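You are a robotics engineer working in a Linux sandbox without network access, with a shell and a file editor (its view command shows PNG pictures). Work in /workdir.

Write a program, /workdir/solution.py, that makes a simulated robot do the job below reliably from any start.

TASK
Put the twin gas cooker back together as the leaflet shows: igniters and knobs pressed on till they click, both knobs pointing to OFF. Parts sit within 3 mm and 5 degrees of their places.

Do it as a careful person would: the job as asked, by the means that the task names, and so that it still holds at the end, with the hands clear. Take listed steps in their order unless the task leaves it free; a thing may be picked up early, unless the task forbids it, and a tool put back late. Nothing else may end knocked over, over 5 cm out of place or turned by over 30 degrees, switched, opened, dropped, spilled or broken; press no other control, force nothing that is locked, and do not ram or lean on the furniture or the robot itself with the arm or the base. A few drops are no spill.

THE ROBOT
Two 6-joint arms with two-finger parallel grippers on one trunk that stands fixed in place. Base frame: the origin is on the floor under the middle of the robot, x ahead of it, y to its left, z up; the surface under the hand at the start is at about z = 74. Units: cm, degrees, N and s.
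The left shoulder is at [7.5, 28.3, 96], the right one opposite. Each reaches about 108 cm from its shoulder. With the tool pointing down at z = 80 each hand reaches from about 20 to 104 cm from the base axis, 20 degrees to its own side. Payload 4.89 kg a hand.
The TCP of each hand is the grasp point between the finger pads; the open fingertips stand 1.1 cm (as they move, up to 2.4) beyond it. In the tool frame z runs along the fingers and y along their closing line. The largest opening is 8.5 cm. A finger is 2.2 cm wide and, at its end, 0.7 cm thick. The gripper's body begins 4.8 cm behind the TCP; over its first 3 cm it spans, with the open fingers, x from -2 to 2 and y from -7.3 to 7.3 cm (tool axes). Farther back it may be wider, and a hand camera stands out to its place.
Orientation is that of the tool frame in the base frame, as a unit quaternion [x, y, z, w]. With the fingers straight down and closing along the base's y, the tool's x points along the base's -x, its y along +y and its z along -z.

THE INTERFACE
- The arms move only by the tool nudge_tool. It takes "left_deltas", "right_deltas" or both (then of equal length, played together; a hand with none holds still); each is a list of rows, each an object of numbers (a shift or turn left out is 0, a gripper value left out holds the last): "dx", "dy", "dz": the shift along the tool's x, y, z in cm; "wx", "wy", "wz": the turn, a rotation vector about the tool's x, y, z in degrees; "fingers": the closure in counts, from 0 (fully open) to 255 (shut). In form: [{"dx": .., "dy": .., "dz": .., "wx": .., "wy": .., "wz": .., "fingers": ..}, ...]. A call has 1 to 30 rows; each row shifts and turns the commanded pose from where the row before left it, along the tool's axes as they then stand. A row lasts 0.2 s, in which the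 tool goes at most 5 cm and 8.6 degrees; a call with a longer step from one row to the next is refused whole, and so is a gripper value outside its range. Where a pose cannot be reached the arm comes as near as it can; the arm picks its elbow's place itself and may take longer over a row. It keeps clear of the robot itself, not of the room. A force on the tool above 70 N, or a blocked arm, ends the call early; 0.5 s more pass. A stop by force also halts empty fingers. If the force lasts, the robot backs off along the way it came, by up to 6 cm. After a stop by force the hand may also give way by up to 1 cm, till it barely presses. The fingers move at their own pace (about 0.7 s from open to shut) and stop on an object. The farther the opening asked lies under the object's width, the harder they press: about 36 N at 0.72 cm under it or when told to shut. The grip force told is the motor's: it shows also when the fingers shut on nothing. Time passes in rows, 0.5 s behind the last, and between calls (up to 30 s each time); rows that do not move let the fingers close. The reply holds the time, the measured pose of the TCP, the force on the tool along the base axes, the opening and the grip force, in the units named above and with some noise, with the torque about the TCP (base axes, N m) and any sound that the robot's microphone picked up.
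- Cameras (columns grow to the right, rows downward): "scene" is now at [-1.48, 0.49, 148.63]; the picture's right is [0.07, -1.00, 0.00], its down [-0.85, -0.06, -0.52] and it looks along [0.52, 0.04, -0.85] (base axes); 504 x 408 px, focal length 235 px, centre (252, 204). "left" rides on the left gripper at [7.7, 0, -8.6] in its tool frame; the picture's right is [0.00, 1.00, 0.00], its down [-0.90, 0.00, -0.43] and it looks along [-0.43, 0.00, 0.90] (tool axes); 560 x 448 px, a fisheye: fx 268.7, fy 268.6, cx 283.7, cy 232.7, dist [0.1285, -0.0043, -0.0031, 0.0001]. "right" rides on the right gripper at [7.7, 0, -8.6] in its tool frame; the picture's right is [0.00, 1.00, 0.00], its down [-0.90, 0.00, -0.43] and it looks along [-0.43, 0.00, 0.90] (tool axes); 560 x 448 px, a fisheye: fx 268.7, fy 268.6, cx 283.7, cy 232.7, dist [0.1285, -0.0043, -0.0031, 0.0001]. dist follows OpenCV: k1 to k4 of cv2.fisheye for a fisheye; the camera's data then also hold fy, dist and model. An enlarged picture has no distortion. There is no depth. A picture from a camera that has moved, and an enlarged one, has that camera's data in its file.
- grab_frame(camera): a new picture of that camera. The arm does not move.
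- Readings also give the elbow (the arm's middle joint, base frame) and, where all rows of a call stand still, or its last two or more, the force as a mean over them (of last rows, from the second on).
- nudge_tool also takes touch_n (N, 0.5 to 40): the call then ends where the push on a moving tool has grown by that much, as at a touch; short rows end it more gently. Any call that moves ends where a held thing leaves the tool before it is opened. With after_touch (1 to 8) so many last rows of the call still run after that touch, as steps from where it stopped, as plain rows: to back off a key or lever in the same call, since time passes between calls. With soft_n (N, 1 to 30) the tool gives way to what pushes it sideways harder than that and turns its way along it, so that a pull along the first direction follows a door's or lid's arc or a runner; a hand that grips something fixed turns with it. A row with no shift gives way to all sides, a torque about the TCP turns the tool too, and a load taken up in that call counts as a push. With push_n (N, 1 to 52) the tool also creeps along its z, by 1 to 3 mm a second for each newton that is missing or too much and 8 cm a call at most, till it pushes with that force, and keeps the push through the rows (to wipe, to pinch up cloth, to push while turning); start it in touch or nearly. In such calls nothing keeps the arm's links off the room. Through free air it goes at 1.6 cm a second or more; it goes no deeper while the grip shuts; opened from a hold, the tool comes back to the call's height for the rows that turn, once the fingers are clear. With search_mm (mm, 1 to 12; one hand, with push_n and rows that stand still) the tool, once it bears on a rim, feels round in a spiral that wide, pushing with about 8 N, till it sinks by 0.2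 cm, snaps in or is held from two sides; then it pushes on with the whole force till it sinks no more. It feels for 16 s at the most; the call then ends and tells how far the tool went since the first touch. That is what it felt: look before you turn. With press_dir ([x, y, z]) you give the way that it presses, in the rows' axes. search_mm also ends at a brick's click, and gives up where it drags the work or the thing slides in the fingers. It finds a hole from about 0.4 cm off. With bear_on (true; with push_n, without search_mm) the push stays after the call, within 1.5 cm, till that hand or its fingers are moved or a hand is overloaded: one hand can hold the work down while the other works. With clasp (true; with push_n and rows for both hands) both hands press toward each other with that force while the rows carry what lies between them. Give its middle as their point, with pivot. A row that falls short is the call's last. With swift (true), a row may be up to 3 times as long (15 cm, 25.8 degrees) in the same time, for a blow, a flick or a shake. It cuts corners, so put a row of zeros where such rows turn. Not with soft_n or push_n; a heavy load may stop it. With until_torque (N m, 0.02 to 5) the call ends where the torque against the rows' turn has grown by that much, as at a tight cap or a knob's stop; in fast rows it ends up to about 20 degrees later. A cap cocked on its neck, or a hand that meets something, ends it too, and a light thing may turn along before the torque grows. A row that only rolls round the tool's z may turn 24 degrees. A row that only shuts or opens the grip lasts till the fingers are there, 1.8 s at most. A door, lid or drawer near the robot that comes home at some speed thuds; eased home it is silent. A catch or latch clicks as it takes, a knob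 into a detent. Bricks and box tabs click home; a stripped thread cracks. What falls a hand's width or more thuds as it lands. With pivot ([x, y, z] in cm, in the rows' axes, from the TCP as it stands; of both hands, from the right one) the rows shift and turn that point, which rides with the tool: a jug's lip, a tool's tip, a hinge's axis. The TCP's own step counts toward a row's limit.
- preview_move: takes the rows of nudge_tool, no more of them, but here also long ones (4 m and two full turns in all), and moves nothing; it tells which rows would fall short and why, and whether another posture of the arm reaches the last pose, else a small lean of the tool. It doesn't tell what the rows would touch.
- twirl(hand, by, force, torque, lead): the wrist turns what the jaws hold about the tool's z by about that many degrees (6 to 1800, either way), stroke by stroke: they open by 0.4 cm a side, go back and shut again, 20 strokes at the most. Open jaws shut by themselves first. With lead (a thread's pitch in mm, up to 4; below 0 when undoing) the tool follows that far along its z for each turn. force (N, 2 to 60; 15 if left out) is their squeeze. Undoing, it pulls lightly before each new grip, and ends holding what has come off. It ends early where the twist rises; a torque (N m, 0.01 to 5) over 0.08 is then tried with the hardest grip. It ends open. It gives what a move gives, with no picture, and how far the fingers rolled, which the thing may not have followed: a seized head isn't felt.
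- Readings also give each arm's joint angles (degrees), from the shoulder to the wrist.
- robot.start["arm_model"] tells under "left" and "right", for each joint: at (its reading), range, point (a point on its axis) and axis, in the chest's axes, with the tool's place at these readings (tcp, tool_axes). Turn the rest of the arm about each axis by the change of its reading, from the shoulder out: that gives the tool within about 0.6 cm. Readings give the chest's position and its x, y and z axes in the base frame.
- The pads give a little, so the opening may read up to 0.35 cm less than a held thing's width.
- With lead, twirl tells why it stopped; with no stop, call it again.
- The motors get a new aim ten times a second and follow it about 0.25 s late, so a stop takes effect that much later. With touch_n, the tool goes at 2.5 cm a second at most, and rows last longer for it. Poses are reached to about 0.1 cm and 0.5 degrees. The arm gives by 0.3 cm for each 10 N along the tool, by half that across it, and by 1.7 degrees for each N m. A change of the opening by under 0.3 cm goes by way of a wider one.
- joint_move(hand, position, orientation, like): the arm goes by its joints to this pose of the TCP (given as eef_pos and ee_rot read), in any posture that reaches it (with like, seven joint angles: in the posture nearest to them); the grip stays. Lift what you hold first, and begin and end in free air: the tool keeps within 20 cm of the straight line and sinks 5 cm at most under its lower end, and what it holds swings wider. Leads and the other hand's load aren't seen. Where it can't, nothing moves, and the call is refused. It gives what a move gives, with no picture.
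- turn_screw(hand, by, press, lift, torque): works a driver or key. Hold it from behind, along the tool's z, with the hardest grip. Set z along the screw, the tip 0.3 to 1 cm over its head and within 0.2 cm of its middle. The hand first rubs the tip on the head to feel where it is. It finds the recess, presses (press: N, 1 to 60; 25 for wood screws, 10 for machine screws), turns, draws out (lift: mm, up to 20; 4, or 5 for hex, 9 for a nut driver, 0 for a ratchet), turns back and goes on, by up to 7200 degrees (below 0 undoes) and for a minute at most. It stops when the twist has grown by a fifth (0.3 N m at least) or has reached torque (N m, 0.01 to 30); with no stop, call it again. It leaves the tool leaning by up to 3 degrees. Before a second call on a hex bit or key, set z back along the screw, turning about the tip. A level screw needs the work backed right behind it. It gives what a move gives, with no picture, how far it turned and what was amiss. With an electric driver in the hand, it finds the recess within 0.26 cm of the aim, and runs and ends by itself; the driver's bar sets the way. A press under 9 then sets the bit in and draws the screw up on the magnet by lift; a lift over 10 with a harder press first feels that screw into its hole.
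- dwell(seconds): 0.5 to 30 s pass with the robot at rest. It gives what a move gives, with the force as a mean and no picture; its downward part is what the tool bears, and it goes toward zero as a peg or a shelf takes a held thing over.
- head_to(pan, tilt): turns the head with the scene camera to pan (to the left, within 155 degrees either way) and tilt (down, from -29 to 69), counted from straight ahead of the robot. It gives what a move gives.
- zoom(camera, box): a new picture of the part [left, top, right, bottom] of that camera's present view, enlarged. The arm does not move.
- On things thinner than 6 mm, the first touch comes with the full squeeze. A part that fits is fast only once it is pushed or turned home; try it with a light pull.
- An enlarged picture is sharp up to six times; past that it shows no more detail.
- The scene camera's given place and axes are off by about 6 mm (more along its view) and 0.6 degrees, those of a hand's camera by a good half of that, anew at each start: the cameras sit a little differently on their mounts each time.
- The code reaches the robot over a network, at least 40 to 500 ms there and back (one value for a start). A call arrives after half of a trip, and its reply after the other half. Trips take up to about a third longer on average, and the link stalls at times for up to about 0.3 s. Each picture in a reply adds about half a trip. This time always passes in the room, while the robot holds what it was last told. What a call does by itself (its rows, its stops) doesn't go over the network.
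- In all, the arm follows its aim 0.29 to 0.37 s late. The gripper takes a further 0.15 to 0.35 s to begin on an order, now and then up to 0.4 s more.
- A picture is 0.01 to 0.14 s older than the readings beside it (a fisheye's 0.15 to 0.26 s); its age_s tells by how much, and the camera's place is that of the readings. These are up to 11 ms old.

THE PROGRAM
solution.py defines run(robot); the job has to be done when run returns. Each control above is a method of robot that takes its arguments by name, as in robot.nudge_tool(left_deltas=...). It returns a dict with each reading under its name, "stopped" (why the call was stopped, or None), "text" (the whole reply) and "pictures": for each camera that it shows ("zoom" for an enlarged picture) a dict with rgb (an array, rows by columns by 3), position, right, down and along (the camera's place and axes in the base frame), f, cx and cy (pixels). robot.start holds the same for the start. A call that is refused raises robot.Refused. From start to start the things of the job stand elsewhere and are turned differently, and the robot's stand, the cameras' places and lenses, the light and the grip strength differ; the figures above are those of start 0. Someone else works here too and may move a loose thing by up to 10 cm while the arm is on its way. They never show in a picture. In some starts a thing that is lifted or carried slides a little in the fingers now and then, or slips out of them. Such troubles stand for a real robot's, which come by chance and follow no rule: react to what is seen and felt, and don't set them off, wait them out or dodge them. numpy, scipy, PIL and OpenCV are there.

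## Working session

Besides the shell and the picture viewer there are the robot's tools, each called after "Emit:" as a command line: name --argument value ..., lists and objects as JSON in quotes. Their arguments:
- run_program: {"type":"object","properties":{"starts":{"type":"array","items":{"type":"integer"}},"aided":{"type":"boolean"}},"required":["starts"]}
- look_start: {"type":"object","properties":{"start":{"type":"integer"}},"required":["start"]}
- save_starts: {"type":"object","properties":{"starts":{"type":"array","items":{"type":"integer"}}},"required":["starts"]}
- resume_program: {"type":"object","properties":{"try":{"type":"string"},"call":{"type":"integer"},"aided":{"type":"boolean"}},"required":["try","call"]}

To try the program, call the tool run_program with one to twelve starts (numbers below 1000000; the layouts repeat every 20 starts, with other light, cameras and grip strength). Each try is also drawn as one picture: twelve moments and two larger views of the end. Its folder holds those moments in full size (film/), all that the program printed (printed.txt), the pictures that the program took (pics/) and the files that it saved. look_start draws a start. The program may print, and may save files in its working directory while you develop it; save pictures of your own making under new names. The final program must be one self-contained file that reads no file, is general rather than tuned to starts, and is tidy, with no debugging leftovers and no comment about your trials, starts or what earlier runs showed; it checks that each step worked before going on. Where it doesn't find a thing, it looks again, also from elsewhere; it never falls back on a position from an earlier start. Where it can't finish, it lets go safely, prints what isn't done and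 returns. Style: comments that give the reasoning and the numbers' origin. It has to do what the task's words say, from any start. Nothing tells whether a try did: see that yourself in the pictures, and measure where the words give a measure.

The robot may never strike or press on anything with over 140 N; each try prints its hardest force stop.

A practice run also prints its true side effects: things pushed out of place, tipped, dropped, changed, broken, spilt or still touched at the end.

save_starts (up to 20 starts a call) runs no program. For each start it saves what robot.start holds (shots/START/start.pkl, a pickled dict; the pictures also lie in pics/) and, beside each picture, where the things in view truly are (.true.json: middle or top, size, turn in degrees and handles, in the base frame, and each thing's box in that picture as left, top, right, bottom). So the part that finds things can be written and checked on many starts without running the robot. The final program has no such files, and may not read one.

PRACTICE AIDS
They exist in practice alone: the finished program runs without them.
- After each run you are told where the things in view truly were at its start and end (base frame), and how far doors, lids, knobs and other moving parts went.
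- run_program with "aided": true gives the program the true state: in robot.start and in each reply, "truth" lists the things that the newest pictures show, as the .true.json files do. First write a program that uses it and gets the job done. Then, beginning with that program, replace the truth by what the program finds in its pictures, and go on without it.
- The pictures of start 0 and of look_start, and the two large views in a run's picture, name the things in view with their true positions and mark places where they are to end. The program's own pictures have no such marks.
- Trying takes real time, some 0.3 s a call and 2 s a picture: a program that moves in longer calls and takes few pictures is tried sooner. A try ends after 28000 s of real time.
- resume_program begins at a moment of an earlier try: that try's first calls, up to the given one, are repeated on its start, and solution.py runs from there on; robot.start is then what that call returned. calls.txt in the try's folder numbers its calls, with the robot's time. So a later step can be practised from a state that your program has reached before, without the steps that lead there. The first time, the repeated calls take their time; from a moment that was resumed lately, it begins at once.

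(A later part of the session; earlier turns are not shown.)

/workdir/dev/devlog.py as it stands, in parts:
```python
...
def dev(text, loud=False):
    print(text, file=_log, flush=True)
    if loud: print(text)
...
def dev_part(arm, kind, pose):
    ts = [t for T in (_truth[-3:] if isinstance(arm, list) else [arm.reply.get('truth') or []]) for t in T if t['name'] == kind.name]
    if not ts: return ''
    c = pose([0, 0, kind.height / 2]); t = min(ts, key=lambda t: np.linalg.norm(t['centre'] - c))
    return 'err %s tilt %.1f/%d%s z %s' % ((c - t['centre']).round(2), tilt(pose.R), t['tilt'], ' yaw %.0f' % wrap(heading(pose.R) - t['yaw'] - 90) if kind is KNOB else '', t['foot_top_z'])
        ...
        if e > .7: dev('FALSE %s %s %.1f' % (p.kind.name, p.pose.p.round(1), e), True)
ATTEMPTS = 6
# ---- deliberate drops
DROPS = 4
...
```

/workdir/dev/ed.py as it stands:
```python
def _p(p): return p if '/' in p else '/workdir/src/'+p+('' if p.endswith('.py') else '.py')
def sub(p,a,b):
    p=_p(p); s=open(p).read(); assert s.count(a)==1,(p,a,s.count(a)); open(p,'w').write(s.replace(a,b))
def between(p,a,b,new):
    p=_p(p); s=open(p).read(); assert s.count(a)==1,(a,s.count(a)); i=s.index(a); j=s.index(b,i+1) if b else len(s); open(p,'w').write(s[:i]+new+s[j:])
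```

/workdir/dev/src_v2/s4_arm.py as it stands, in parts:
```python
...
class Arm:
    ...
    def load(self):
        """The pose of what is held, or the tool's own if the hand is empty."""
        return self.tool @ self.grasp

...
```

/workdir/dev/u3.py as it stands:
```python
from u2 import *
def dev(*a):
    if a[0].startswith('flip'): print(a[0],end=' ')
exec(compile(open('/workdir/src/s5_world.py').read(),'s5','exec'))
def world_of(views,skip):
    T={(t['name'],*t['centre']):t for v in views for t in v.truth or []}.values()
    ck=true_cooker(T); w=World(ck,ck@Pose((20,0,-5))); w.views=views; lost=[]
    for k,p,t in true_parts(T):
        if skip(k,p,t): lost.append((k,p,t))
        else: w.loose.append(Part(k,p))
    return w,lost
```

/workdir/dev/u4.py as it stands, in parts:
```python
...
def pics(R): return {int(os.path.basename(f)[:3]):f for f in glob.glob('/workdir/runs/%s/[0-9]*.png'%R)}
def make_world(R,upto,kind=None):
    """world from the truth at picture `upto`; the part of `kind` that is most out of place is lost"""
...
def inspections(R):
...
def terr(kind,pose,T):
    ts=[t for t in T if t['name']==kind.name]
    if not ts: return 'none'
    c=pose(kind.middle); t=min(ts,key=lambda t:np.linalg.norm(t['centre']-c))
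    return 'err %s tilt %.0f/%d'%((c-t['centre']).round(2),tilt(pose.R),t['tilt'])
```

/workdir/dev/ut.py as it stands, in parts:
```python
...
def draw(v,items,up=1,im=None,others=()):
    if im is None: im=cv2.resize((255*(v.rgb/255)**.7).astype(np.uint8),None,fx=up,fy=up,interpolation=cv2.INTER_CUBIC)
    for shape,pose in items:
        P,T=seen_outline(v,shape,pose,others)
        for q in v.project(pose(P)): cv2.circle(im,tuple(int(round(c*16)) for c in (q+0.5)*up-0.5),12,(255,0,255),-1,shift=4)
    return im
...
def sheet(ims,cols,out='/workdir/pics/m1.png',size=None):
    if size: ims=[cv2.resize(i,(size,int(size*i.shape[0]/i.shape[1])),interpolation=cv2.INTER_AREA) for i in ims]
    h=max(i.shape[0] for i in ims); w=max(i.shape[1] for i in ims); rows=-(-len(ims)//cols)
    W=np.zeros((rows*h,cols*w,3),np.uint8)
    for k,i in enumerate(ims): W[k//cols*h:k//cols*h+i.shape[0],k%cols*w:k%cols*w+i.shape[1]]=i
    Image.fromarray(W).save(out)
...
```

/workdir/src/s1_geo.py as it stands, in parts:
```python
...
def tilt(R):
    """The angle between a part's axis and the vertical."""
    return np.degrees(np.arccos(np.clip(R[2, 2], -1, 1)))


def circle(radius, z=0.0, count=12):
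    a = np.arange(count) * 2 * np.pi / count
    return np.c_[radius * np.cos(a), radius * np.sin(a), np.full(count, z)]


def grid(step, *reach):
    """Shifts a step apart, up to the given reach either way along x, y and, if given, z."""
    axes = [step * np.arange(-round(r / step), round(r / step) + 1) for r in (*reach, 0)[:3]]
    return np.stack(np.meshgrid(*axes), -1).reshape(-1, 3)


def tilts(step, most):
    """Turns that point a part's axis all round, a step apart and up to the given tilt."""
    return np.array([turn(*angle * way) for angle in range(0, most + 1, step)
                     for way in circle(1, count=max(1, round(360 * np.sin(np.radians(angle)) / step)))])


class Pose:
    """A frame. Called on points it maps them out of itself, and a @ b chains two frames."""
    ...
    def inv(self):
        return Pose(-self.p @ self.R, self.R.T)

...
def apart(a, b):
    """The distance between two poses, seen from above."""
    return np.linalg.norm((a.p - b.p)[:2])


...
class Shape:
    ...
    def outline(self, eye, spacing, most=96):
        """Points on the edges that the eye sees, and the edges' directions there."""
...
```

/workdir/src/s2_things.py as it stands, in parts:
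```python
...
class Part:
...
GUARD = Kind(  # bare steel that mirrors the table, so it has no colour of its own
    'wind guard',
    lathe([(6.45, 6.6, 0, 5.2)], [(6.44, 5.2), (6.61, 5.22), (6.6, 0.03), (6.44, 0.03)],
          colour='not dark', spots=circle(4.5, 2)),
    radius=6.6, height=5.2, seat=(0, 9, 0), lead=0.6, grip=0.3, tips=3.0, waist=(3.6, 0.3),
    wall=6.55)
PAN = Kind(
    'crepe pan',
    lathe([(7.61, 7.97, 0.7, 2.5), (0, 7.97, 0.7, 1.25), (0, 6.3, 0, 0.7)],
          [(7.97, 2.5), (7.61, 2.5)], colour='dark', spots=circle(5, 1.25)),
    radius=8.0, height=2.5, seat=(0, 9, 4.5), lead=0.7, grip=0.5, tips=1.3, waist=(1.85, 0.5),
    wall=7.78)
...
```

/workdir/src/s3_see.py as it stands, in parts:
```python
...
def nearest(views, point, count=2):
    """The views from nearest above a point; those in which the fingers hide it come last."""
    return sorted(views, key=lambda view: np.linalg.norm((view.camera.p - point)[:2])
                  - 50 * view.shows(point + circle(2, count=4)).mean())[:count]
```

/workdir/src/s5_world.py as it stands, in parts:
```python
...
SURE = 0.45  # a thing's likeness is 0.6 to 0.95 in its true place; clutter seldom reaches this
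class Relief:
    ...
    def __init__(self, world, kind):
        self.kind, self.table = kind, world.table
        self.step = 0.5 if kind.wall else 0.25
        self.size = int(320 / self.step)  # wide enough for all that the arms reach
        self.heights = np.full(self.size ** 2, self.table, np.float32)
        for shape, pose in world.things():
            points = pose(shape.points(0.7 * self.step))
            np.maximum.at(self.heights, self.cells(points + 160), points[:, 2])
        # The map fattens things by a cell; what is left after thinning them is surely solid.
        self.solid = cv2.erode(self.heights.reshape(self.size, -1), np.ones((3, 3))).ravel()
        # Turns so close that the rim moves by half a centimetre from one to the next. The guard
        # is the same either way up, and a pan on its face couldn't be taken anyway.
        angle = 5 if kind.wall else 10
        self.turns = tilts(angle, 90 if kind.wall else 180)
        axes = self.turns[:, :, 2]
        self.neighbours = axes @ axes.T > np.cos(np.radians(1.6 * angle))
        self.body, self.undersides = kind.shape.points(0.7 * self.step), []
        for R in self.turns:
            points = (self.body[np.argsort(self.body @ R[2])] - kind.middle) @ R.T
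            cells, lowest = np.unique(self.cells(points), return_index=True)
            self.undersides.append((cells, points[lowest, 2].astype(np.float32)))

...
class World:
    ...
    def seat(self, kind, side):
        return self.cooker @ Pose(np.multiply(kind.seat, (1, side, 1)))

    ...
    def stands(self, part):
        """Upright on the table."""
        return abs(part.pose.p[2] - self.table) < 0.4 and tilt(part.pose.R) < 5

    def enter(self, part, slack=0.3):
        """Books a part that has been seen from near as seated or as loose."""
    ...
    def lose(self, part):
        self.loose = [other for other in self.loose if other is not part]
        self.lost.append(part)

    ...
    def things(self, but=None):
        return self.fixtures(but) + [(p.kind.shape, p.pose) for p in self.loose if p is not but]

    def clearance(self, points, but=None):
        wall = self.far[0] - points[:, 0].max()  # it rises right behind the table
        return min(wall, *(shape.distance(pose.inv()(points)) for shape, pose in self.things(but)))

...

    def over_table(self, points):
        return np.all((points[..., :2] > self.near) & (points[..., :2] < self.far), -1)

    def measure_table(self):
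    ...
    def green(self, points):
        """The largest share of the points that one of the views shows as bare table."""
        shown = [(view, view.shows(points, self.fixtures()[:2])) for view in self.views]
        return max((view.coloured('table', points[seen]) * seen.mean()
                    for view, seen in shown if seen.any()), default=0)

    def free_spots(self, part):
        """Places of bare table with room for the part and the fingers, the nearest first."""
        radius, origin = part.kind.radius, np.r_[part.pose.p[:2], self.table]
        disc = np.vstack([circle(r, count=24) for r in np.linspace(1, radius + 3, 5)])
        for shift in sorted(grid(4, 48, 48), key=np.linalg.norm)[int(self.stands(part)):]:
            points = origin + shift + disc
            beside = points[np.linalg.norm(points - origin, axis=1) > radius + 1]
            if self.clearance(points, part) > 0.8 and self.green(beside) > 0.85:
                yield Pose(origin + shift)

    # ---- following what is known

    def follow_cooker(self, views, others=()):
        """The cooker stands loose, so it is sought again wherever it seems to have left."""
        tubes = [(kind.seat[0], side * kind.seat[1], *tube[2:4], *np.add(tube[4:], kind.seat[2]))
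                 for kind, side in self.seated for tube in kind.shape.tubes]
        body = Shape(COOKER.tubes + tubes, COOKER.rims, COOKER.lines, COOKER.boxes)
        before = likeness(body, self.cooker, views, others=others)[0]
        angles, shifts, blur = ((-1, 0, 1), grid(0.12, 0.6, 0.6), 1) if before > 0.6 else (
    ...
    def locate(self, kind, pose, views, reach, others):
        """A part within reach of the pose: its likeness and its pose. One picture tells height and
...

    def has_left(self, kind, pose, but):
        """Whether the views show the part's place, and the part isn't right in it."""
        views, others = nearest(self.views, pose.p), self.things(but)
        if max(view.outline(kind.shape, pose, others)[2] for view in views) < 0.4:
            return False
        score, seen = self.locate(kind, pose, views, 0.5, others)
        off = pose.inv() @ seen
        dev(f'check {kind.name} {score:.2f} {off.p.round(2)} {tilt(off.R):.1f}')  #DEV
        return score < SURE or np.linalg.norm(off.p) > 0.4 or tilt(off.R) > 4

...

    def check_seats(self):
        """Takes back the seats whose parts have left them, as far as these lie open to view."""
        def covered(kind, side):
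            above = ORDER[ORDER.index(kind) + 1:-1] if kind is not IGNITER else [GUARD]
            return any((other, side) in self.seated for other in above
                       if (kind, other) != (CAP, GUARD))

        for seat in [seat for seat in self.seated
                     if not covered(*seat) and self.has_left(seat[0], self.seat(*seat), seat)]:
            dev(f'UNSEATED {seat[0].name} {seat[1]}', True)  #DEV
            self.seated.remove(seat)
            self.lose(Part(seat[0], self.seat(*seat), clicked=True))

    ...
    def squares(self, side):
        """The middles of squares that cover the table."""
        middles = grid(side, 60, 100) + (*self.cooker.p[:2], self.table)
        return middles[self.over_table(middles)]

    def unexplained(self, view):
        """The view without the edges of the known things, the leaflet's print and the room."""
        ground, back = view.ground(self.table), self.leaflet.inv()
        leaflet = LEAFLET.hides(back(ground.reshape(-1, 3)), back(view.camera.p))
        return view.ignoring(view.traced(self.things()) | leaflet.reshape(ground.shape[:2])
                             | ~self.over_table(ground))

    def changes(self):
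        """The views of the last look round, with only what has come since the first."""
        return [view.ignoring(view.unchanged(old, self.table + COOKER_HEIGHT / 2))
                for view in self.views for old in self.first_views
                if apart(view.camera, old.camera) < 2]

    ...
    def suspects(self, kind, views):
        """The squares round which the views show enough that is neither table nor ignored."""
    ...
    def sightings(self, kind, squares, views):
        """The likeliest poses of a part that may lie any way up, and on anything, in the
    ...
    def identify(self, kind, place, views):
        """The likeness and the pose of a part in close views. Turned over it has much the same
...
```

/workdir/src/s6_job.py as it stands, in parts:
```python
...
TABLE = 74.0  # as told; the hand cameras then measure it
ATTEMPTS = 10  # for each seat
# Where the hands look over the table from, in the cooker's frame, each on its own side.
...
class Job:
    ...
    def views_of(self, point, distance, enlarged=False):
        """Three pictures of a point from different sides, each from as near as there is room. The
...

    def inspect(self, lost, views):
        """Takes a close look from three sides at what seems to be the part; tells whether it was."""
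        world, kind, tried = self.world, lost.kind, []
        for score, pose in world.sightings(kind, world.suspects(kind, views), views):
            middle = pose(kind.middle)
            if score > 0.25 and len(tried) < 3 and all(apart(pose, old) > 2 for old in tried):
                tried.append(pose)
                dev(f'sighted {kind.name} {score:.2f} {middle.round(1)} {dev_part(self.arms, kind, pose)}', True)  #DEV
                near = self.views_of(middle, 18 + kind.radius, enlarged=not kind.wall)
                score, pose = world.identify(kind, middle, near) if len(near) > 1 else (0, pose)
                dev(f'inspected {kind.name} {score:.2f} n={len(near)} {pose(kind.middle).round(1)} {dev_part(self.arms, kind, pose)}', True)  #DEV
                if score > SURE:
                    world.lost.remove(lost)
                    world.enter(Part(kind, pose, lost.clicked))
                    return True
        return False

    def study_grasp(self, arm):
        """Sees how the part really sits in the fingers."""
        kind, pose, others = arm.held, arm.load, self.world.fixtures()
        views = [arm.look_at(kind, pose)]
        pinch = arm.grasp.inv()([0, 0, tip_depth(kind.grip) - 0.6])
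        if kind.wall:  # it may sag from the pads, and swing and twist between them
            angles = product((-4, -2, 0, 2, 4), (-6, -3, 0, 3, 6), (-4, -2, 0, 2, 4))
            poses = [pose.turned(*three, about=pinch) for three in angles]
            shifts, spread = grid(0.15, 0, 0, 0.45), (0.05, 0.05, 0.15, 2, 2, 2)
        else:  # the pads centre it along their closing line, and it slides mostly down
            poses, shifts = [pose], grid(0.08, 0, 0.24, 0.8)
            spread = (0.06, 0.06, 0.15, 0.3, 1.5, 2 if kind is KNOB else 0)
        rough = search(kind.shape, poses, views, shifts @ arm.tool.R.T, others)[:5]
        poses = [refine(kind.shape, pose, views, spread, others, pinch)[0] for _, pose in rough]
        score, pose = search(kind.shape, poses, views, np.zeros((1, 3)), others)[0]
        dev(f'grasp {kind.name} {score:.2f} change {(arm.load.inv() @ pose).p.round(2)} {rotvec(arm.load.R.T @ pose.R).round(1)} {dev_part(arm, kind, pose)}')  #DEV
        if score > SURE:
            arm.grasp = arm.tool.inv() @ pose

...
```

```bash
cd /workdir/dev; python3 - <<'E'
from ed import *
sub('s5_world','''    def over_table(self, points):
        return np.all((points[..., :2] > self.near) & (points[..., :2] < self.far), -1)
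''','''    def inset(self, points):
        """How far inside the table's border the points lie."""
        return np.minimum(points[..., :2] - self.near, self.far - points[..., :2]).min(-1)
''')
sub('s5_world',"return middles[self.over_table(middles)]","return middles[self.inset(middles) > 0]")
sub('s5_world','''        """The view without the edges of the known things, the leaflet's print and the room."""''','''        """The view without the known things' edges, the leaflet's print and the table's border."""''')
sub('s5_world',"| ~self.over_table(ground))","| (np.abs(self.inset(ground)) < 2))")
between('s5_world','    def free_spots(self','    # ---- following','''    def free_spots(self, part):
        """Places of bare table with room for the part and the fingers, the nearest first. They
        keep well off the table's border, since a part may roll when it is let go."""
        radius, origin = part.kind.radius, np.r_[part.pose.p[:2], self.table]
        disc = np.vstack([circle(r, count=24) for r in np.linspace(1, radius + 3, 5)])
        for shift in sorted(grid(4, 48, 48), key=np.linalg.norm)[int(self.stands(part)):]:
            points = origin + shift + disc
            beside = points[np.linalg.norm(points - origin, axis=1) > radius + 1]
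            if (self.inset(origin + shift) > 13 and self.clearance(points, part) > 0.8
                    and self.green(beside) > 0.85):
                yield Pose(origin + shift)

''')
between('s5_world','    def has_left(self','    def check_seats(','''    def has_left(self, kind, pose, but, slack):
        """Whether the views show the part's place, and the part isn't right in it."""
        views, others = nearest(self.views, pose.p), self.things(but)
        if max(view.outline(kind.shape, pose, others)[2] for view in views) < 0.4:
            return False
        score, seen = self.locate(kind, pose, views, slack, others)
        off = pose.inv() @ seen
        dev(f'check {kind.name} {score:.2f} {off.p.round(2)} {tilt(off.R):.1f}')  #DEV
        return score < SURE or np.linalg.norm(off.p) > slack or tilt(off.R) > 4

    def check_loose(self):
        for part in [part for part in self.loose if self.has_left(part.kind, part.pose, part, 0.8)]:
            dev(f'LEFT {part.kind.name}', True)  #DEV
            self.lose(part)

''')
sub('s5_world',"self.has_left(seat[0], self.seat(*seat), seat)]","self.has_left(seat[0], self.seat(*seat), seat, 0.4)]")
sub('s5_world','''        # Turns so close that the rim moves by half a centimetre from one to the next. The guard
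        # is the same either way up, and a pan on its face couldn't be taken anyway.
        angle = 5 if kind.wall else 10
        self.turns = tilts(angle, 90 if kind.wall else 180)
''','''        # Turns so close that the rim moves by half a centimetre from one to the next. The guard
        # is the same either way up, and a pan steeper than 60 degrees couldn't be taken anyway.
        angle = 5 if kind.wall else 10
        self.turns = tilts(angle, {GUARD: 90, PAN: 60}.get(kind, 180))
''')
between('s6_job','    def inspect(self','    def study_grasp(','''    def inspect(self, lost, views):
        """Takes a close look at what seems to be the part, beginning round where it was lost;
        tells whether it was found."""
        world, kind = self.world, lost.kind
        squares = sorted(world.suspects(kind, views), key=lambda p: apart(Pose(p), lost.pose))
        for first in range(0, len(squares), 24):
            tried = []
            for score, pose in world.sightings(kind, squares[first:first + 24], views):
                middle = pose(kind.middle)
                if score < 0.25 or len(tried) == 2 or any(apart(Pose(middle), p) < 2 for p in tried):
                    continue
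                tried.append(Pose(middle))
                dev(f'sighted {kind.name} {score:.2f} {middle.round(1)} {dev_part(self.arms, kind, pose)}', True)  #DEV
                near = self.views_of(middle, 18 + kind.radius, enlarged=not kind.wall)
                score, pose = world.identify(kind, middle, near) if len(near) > 1 else (0, pose)
                dev(f'inspected {kind.name} {score:.2f} n={len(near)} {pose(kind.middle).round(1)} {dev_part(self.arms, kind, pose)}', True)  #DEV
                if score > SURE:
                    world.lost.remove(lost)
                    world.enter(Part(kind, pose, lost.clicked))
                    return True
        return False

''')
sub('s6_job',"ATTEMPTS = 10  # for each seat","ATTEMPTS = 14  # for each seat, counting those that only clear the way")
sub('/workdir/dev/devlog.py',"ATTEMPTS = 6\n","")
E
cat > t37.py <<'E'
from u4 import *
import cProfile,pstats
R='021_start505'; P=pics(R)
for kind,mid,ks,l in inspections(R):
    if kind is not PAN: continue
    w,lost=make_world(R,ks[0],kind); vs=[load(P[k]) for k in ks]; T=[t for v in vs for t in v.truth or []]
    t=time.time(); ch=w.changes(); sq=w.suspects(kind,ch); sq=sorted(sq,key=lambda p:np.linalg.norm(p[:2]-(45,-52)))
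    pr=cProfile.Profile(); pr.enable()
    f=w.sightings(kind,sq[:24],ch); pr.disable(); print(len(sq),[(round(s,2),terr(kind,p,T)) for s,p in f[:3]],time.time()-t)
    pstats.Stats(pr).sort_stats('cumtime').print_stats(16)
    t=time.time(); s,p=w.identify(kind,mid,vs); print(ks,mid,'%.2f'%s,terr(kind,p,T),time.time()-t)
    sheet([draw(v,[(kind.shape,p)]) for v in vs],3); break
E
python3 t37.py | cut -c1-200 | grep -v "^$"
```

```text
185 [(np.float64(0.58), 'err [ 0.24 -0.38  0.5 ] tilt 3/0'), (np.float64(0.57), 'err [ 0.37 -0.39  0.49] tilt 4/0'), (np.float64(0.56), 'err [ 0.23 -0.05  0.53] tilt 3/0')] 12.222833156585693
         2535861 function calls (2535009 primitive calls) in 8.829 seconds
   Ordered by: cumulative time
   List reduced from 225 to 16 due to restriction <16>
   ncalls  tottime  percall  cumtime  percall filename:lineno(function)
        1    0.001    0.001    8.829    8.829 s5:265(sightings)
       12    0.001    0.000    4.824    0.402 s5:299(polish)
      564    0.182    0.000    3.182    0.006 s3_see:147(likeness)
       12    0.002    0.000    3.009    0.251 s5:171(locate)
     2796    0.045    0.000    2.975    0.001 s3_see:59(outline)
       60    0.008    0.000    2.724    0.045 s3_see:176(search)
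2844/2016    0.005    0.000    2.719    0.001 {built-in method builtins.sorted}
  134/110    0.000    0.000    2.691    0.024 s3_see:171(best)
       96    0.001    0.000    2.234    0.023 s3_see:224(settle)
       96    0.062    0.001    1.849    0.019 s3_see:188(refine)
     4633    0.623    0.000    1.844    0.000 s1_geo:151(behind_boxes)
     2856    0.543    0.000    1.802    0.001 s1_geo:202(outline)
     3912    0.319    0.000    1.737    0.000 s1_geo:170(hides)
        4    0.002    0.000    1.673    0.418 s5:219(unexplained)
   163041    1.625    0.000    1.625    0.000 {method 'reduce' of 'numpy.ufunc' objects}
       48    0.000    0.000    1.458    0.030 s5:273(<genexpr>)
[101, 102, 103] [ 42.4 -58.7  75.2] 0.52 err [ 0.01 -0.01  0.05] tilt 0/0 2.7026970386505127
```

View /workdir/pics/m1.png

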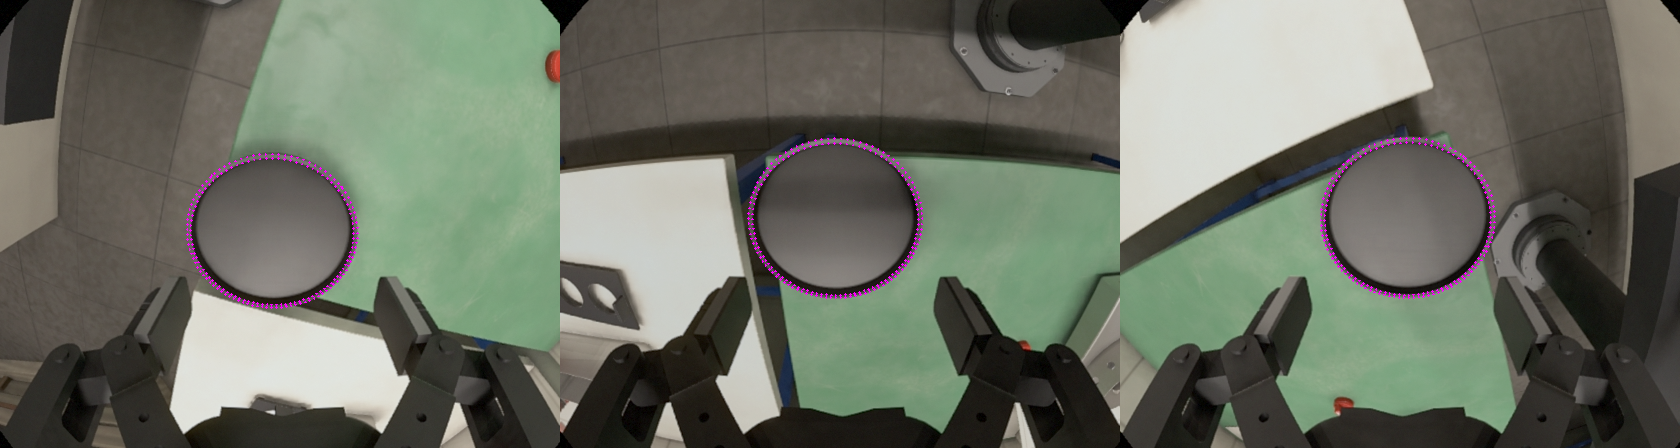

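```bash
cd /workdir; ls; cat build.sh; wc -l src/*; ls runs | tail -20
```

```text
build.sh
dev
pics
runs
shots
solution.py
src
start0
#!/bin/bash
# build.sh [dev]
cd /workdir
if [ "$1" = dev ]; then cat src/s?_*.py dev/devlog.py > solution.py; else cat src/s?_*.py | grep -v '#DEV' > solution.py; fi
python3 -m pyflakes solution.py 2>/dev/null; python3 -c "import ast;ast.parse(open('solution.py').read())"; wc -l solution.py
  223 src/s1_geo.py
  112 src/s2_things.py
  259 src/s3_see.py
  171 src/s4_arm.py
  313 src/s5_world.py
  598 src/s6_job.py
 1676 total
016_start337
017_start327
018_start400
018_start415
018_start416
018_start418
019_start400
019_start415
019_start416
019_start418
020_start500
020_start501
020_start502
020_start503
021_start504
021_start505
021_start507
021_start508
021_start514
021_start521
```

```bash
cd /workdir; cat src/s1_geo* src/s2_things*
```

```text
"""Puts the twin gas cooker together in the leaflet's order.

Everything is found by laying the outlines of simple shapes over the pictures. The hand cameras
are first set right on the cooker's jets and spindles. Then each part is looked at closely,
picked up, looked at again in the fingers, lowered till it touches, pushed home and checked.
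Lengths are in cm, angles in degrees and forces in N.
"""
import re
from collections import Counter
from contextlib import suppress
from copy import copy
from dataclasses import dataclass, replace
from itertools import islice, product

import cv2
import numpy as np
from scipy.spatial.transform import Rotation

# ---------------------------------------------------------------- poses

UP = np.array([0.0, 0.0, 1.0])
NOTHING = np.zeros((0, 3))  # no points at all
DOWN = np.diag([-1.0, 1.0, -1.0])  # the tool with its fingers down, closing along the base's y


def turn(x=0.0, y=0.0, z=0.0):
    return Rotation.from_rotvec([x, y, z], degrees=True).as_matrix()


def rotvec(R):
    return Rotation.from_matrix(R).as_rotvec(degrees=True)


def unit(v):
    return v / np.maximum(np.linalg.norm(v, axis=-1, keepdims=True), 1e-9)


def wrap(angle):
    return (angle + 180) % 360 - 180


def heading(R):
    """The turn of a tool or part about the vertical, read from its y axis."""
    return np.degrees(np.arctan2(-R[0, 1], R[1, 1]))


def tilt(R):
    """The angle between a part's axis and the vertical."""
    return np.degrees(np.arccos(np.clip(R[2, 2], -1, 1)))


def circle(radius, z=0.0, count=12):
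    a = np.arange(count) * 2 * np.pi / count
    return np.c_[radius * np.cos(a), radius * np.sin(a), np.full(count, z)]


def grid(step, *reach):
    """Shifts a step apart, up to the given reach either way along x, y and, if given, z."""
    axes = [step * np.arange(-round(r / step), round(r / step) + 1) for r in (*reach, 0)[:3]]
    return np.stack(np.meshgrid(*axes), -1).reshape(-1, 3)


def tilts(step, most):
    """Turns that point a part's axis all round, a step apart and up to the given tilt."""
    return np.array([turn(*angle * way) for angle in range(0, most + 1, step)
                     for way in circle(1, count=max(1, round(360 * np.sin(np.radians(angle)) / step)))])


class Pose:
    """A frame. Called on points it maps them out of itself, and a @ b chains two frames."""

    def __init__(self, p=(0, 0, 0), R=None):
        self.p = np.array(p, float)
        self.R = np.eye(3) if R is None else R

    def __matmul__(self, other):
        return Pose(self(other.p), self.R @ other.R)

    def __call__(self, points):
        return np.asarray(points) @ self.R.T + self.p

    def inv(self):
        return Pose(-self.p @ self.R, self.R.T)

    def raised(self, dz):
        return Pose(self.p + dz * UP, self.R)

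    def back(self, distance):
        """A tool drawn back along its fingers."""
        return self @ Pose((0, 0, -distance))

    def turned(self, x=0.0, y=0.0, z=0.0, about=(0, 0, 0)):
        """Turned about one of its own points and its own axes."""
        R = turn(x, y, z)
        return self @ Pose(about - R @ about, R)

    def changed(self, change, about=(0, 0, 0)):
        """Shifted by the first three numbers and turned by the last three, in its own axes."""
        return (self @ Pose(change[:3])).turned(*change[3:], about=about)


def blend(a, b, t):
    """The pose a fraction t of the way from a to b."""
    return Pose(a.p + t * (b.p - a.p), a.R @ turn(*t * rotvec(a.R.T @ b.R)))


def apart(a, b):
    """The distance between two poses, seen from above."""
    return np.linalg.norm((a.p - b.p)[:2])


# ---------------------------------------------------------------- the hand

# The hand camera's place and axes in the tool frame, from the robot's description.
LENS = Pose([7.68, 0, -8.56], turn(y=-25.5) @ turn(z=90))
WRIST = 24.2  # from the TCP back to where the last two joints' axes cross


def tip_depth(width):
    """How far the fingertips stand beyond the TCP: they swing on links 5.7 cm long, from 1.1 cm
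    when open to 2.4 cm when shut."""
    return 1.1 + 0.942 * (np.sqrt(5.7 ** 2 - (width / 2 - 0.5) ** 2) - 4.3)


def gripper_boxes(width):
    """What the fingers, their links and the palm hide from the hand's own camera."""
    tip, gap = tip_depth(width), width / 2
    half = [((-1.15, gap + 0.02, tip - 4), (1.15, gap + 0.85, tip + 0.05)),
            ((-1.15, gap + 0.02, tip - 4), (1.15, gap + 1.5, tip - 0.6)),
            ((-2, gap - 0.1, -8), (2, gap + 3, tip - 3.6)),
            ((-2, 0, -8), (2, 7.3, tip - 5.8))]
    return np.array(half + [((a[0], -b[1], a[2]), (b[0], -a[1], b[2])) for a, b in half])


def hand_points(width):
    """Points on the outside of the hand, in the tool frame, to keep clear of other things."""
    tip, gap = tip_depth(width), width / 2
    finger = [(x, gap + y, tip - z) for x in np.linspace(-1.1, 1.1, 5)
              for y, z in ((0, 0), (0.27, 0), (0.53, 0), (0.8, 0), (1.4, 1), (1.5, 2.5))]
    links = [(x, y, z) for x in (-2, 0, 2)
             for y, z in ((gap + 1, tip - 4), (gap + 3, tip - 4), (6.3 + gap / 4, -6))]
    camera = [(x, y, z) for x in (-6, 6.3, 8.2, 10) for y in (0, 1.6) for z in (-8.2, -11.5)]
    half = np.array(finger + links + camera)
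    wrist = [circle(r, z) for r, z in ((3.8, -4.8), (4, -12), (6, -20), (14, -WRIST))]
    return np.vstack([half, half * (1, -1, 1), *wrist])


# ---------------------------------------------------------------- shapes


def behind_boxes(points, eye, boxes):
    """Which points have one of the boxes (low corner, high corner) between them and the eye."""
    ray = eye - points + 1e-9
    ends = (boxes[:, :, None] - points) / ray
    enter, leave = ends.min(1).max(-1), ends.max(1).min(-1)
    return (np.maximum(enter, 0) < np.minimum(leave, 1)).any(0)


class Shape:
    """A thing in its own frame. Its bulk is made of upright tubes (x, y, inner radius, outer
    radius, low z, high z) and boxes; its edges are level rims (x, y, radius, z) and straight
    lines. The spots are points of it that have the named colour."""

    def __init__(self, tubes=(), rims=(), lines=(), boxes=(), colour=None, spots=None):
        self.tubes, self.rims, self.lines = tubes, rims, list(lines)
        self.boxes = np.reshape(boxes, (-1, 2, 3))
        self.colour, self.spots = colour, spots
        self.extent = np.linalg.norm(self.points(50), axis=1).max(initial=0)

    def hides(self, points, eye):
        x, y, inner, outer, low, high = np.reshape(self.tubes, (-1, 6)).T[..., None]
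        skin = 0.06  # so that a rim isn't hidden by the tube that it lies on
        x, y, z = points[:, 0] - x, points[:, 1] - y, points[:, 2]
        dx, dy, dz = (eye - points + 1e-9).T
        ends = (low + skin - z) / dz, (high - skin - z) / dz
        enter, leave = np.maximum(np.minimum(*ends), 0), np.minimum(np.maximum(*ends), 1)
        nearest = np.clip(-(x * dx + y * dy) / (dx * dx + dy * dy), enter, leave)
        r = [np.hypot(x + t * dx, y + t * dy) for t in (nearest, enter, leave)]
        hit = (enter < leave) & (r[0] < outer - skin) & (np.maximum(r[1], r[2]) > inner + skin)
        return hit.any(0) | (len(self.boxes) > 0 and behind_boxes(points, eye, self.boxes))

    def distance(self, points):
        """From the bulk to the nearest of the points."""
        gaps = [np.linalg.norm(points - np.clip(points, *box), axis=1) for box in self.boxes]
        for x, y, inner, outer, low, high in self.tubes:
            r, z = np.hypot(points[:, 0] - x, points[:, 1] - y), points[:, 2]
            gaps.append(np.hypot(r - np.clip(r, inner, outer), z - np.clip(z, low, high)))
        return np.min(gaps)

    def points(self, step):
        """Points all over the bulk, a step apart at most."""
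        def span(a, b):
            return np.linspace(a, b, 2 + int((b - a) / step))

        rings = [circle(r, z, max(12, int(6.3 * r / min(step, 1)))) + (x, y, 0)
                 for x, y, inner, outer, low, high in self.tubes
                 for r in span(inner, outer) for z in span(low, high)]
        faces = [np.stack(np.meshgrid(span(*x), span(*y), z), -1).reshape(-1, 3)
                 for x, y, z in self.boxes.transpose(0, 2, 1)]
        return np.vstack([NOTHING, *rings, *faces])

    def outline(self, eye, spacing, most=96):
        """Points on the edges that the eye sees, and the edges' directions there."""
        points, along, lines = [NOTHING], [NOTHING], list(self.lines)
        for x, y, r, z in self.rims:
            around = circle(1, 0, int(np.clip(2 * np.pi * r / spacing, 16, most)))
            points.append((x, y, z) + r * around)
            along.append(around[:, [1, 0, 2]] * (-1, 1, 0))
        for x, y, _, r, *heights in self.tubes:  # a tube's sides show where sight grazes them
            far, bearing = np.hypot(eye[0] - x, eye[1] - y), np.arctan2(eye[1] - y, eye[0] - x)
            if far > 1.2 * r:
                for a in bearing + np.array([1, -1]) * np.arccos(r / far):
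                    lines.append([(x + r * np.cos(a), y + r * np.sin(a), z) for z in heights])
        for a, b in np.reshape(lines, (-1, 2, 3)):
            sight = unit(eye - a)
            count = int(min(np.linalg.norm(b - a - (b - a) @ sight * sight) / spacing, most / 4))
            points.append(a + (np.arange(count)[:, None] + 0.5) / max(count, 1) * (b - a))
            along.append(np.tile(unit(b - a), (count, 1)))
        points, along = np.vstack(points), np.vstack(along)
        seen = ~self.hides(points, eye)
        return points[seen], along[seen]


# ---------------------------------------------------------------- the cooker and its parts
# All sizes were measured in close pictures and by touch. A part's frame has its origin in the
# middle of its foot. The cooker's lies on its top between the jets, with x toward its back.


def lathe(tubes, rims, **more):
    return Shape([(0, 0, *tube) for tube in tubes], [(0, 0, *rim) for rim in rims], **more)


def twice(items):
    """The tubes or rims of the left burner, together with those of the right."""
    return [(x, side * y, *rest) for x, y, *rest in items for side in (1, -1)]


def oblong(x0, x1, y, z0, z1=None):
    """The four sides of an oblong that spans from -y to y and may slope from z0 to z1."""
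    z1 = z0 if z1 is None else z1
    corners = [(x0, -y, z0), (x1, -y, z1), (x1, y, z1), (x0, y, z0)]
    return list(zip(corners, corners[1:] + corners[:1]))


# Jets, igniter pins, and spindles with their dark collars: each has one plain outline.
MARKS = Shape(twice([(0, 9, 0, 0.85, 0, 1.3), (0, 4.7, 0, 0.23, 0, 0.85),
                     (-11.3, 9, 0, 0.28, 0, 0.95)]),
              twice([(0, 9, 0.85, 1.3), (0, 9, 0.85, 0), (-11.3, 9, 0.7, 0.1)]))
# The whole cooker adds the raised ring round each burner and the top's bevelled border.
COOKER = Shape(MARKS.tubes + twice([(0, 9, 5.79, 6.12, 0, 0.6)]),
               MARKS.rims + twice([(0, 9, 5.79, 0.6), (0, 9, 6.11, 0.6), (0, 9, 5.77, 0.04),
                                   (0, 9, 6.32, 0.03)]),
               oblong(-14.85, 8.85, 17.85, 0), [((-15, -18, -5), (9, 18, -0.2))])
COOKER_HEIGHT = 5.0
# The leaflet leans back from its front foot, where its frame lies.
LEAFLET_FACE = Shape(lines=oblong(0, 15, 21, 0, 26.5))
LEAFLET = Shape(boxes=[((1.67 * k, -21, 0), (19.3, 21, 3.3 * (k + 1))) for k in range(8)])


@dataclass(eq=False)
class Kind:
    name: str
    shape: Shape
    radius: float
    height: float
    seat: tuple  # of the left one, in the cooker's frame
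    lead: float  # how far above its seat it first meets what guides it
    grip: float  # the width between the pads
    tips: float  # the fingertips' height over its foot
    waist: tuple  # the height and the width at which it is taken aslant
    wall: float = 0.0  # too wide for the fingers, it is pinched by its wall at this radius
    clicks: bool = False

    @property
    def middle(self):
        return UP * self.height / 2


@dataclass(eq=False)
class Part:
    kind: Kind
    pose: Pose
    clicked: bool = False

    @property
    def middle(self):
        return self.pose(self.kind.middle)


IGNITER = Kind(  # held above its wide foot, or a finger would meet the burner's raised ring
    'spark igniter',
    lathe([(0, 0.74, 0, 0.95), (0, 0.6, 0.95, 2.4), (0, 0.1, 2.6, 3.1)],
          [(0.35, 0), (0.73, 0.04), (0.74, 0.95), (0.6, 2.4), (0.42, 2.63)],
          colour='grey', spots=circle(0.35, 2.3)),
    radius=0.75, height=3.1, seat=(0, 4.7, 0), lead=0.9, grip=1.3, tips=1.25, waist=(1.85, 1.3),
    clicks=True)
BASE = Kind(
    'burner base',
    lathe([(0.93, 2.58, 0, 1.79), (0.93, 1.4, 1.79, 2.43)],
          [(2.58, 0), (2.58, 1.79), (1.49, 1.83), (1.37, 2.43), (0.93, 2.43)],
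          colour='pale', spots=circle(2, 1.7)),
    radius=2.6, height=2.4, seat=(0, 9, 0), lead=1.4, grip=5.2, tips=0.5, waist=(0.9, 5.2))
RING = Kind(
    'flame ring',
    lathe([(1.53, 2.38, 0, 1.08), (1.53, 1.88, 1.08, 1.73)],
          [(2.38, 0.05), (2.38, 1.08), (1.99, 1.13), (1.87, 1.73), (1.53, 1.73)],
          colour='brass', spots=np.vstack([circle(r, 1.1) for r in (1.6, 1.95, 2.3)])),
    radius=2.4, height=1.7, seat=(0, 9, 1.8), lead=0.6, grip=4.8, tips=0.2, waist=(0.55, 4.8))
CAP = Kind(
    'burner cap',
    lathe([(2.05, 2.68, 0, 0.95), (0, 2.68, 0.6, 0.95)], [(2.05, 0), (2.7, 0.05), (2.66, 0.95)],
          colour='dark', spots=circle(1.8, 0.9)),
    radius=2.7, height=1.15, seat=(0, 9, 2.9), lead=0.6, grip=5.4, tips=0.15, waist=(0.55, 5.4))
GUARD = Kind(  # bare steel that mirrors the table, so it has no colour of its own
    'wind guard',
    lathe([(6.45, 6.6, 0, 5.2)], [(6.44, 5.2), (6.61, 5.22), (6.6, 0.03), (6.44, 0.03)],
          colour='not dark', spots=circle(4.5, 2)),
    radius=6.6, height=5.2, seat=(0, 9, 0), lead=0.6, grip=0.3, tips=3.0, waist=(3.6, 0.3),
    wall=6.55)
PAN = Kind(
    'crepe pan',
    lathe([(7.61, 7.97, 0.7, 2.5), (0, 7.97, 0.7, 1.25), (0, 6.3, 0, 0.7)],
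          [(7.97, 2.5), (7.61, 2.5)], colour='dark', spots=circle(5, 1.25)),
    radius=8.0, height=2.5, seat=(0, 9, 4.5), lead=0.7, grip=0.5, tips=1.3, waist=(1.85, 0.5),
    wall=7.78)
KNOB = Kind(  # held by its bar, whose white stripe lies along x and so points to OFF when seated
    'gas knob',
    lathe([(0, 1.7, 0, 0.85), (0, 1.53, 0.85, 1.22)], [(1.7, 0.05), (1.7, 0.85), (1.53, 1.22)],
          lines=oblong(-1.45, 1.45, 0.45, 2.55) + oblong(0.3, 1.4, 0.14, 2.6),
          boxes=[((-1.4, -0.4, 1.2), (1.4, 0.4, 2.5))], colour='red', spots=circle(1.2, 0.9)),
    radius=1.7, height=2.6, seat=(-11.3, 9, 0.2), lead=0.75, grip=1.0, tips=1.4, waist=(0.5, 3.4),
    clicks=True)
ORDER = [IGNITER, BASE, RING, CAP, GUARD, PAN, KNOB]  # the leaflet's
```

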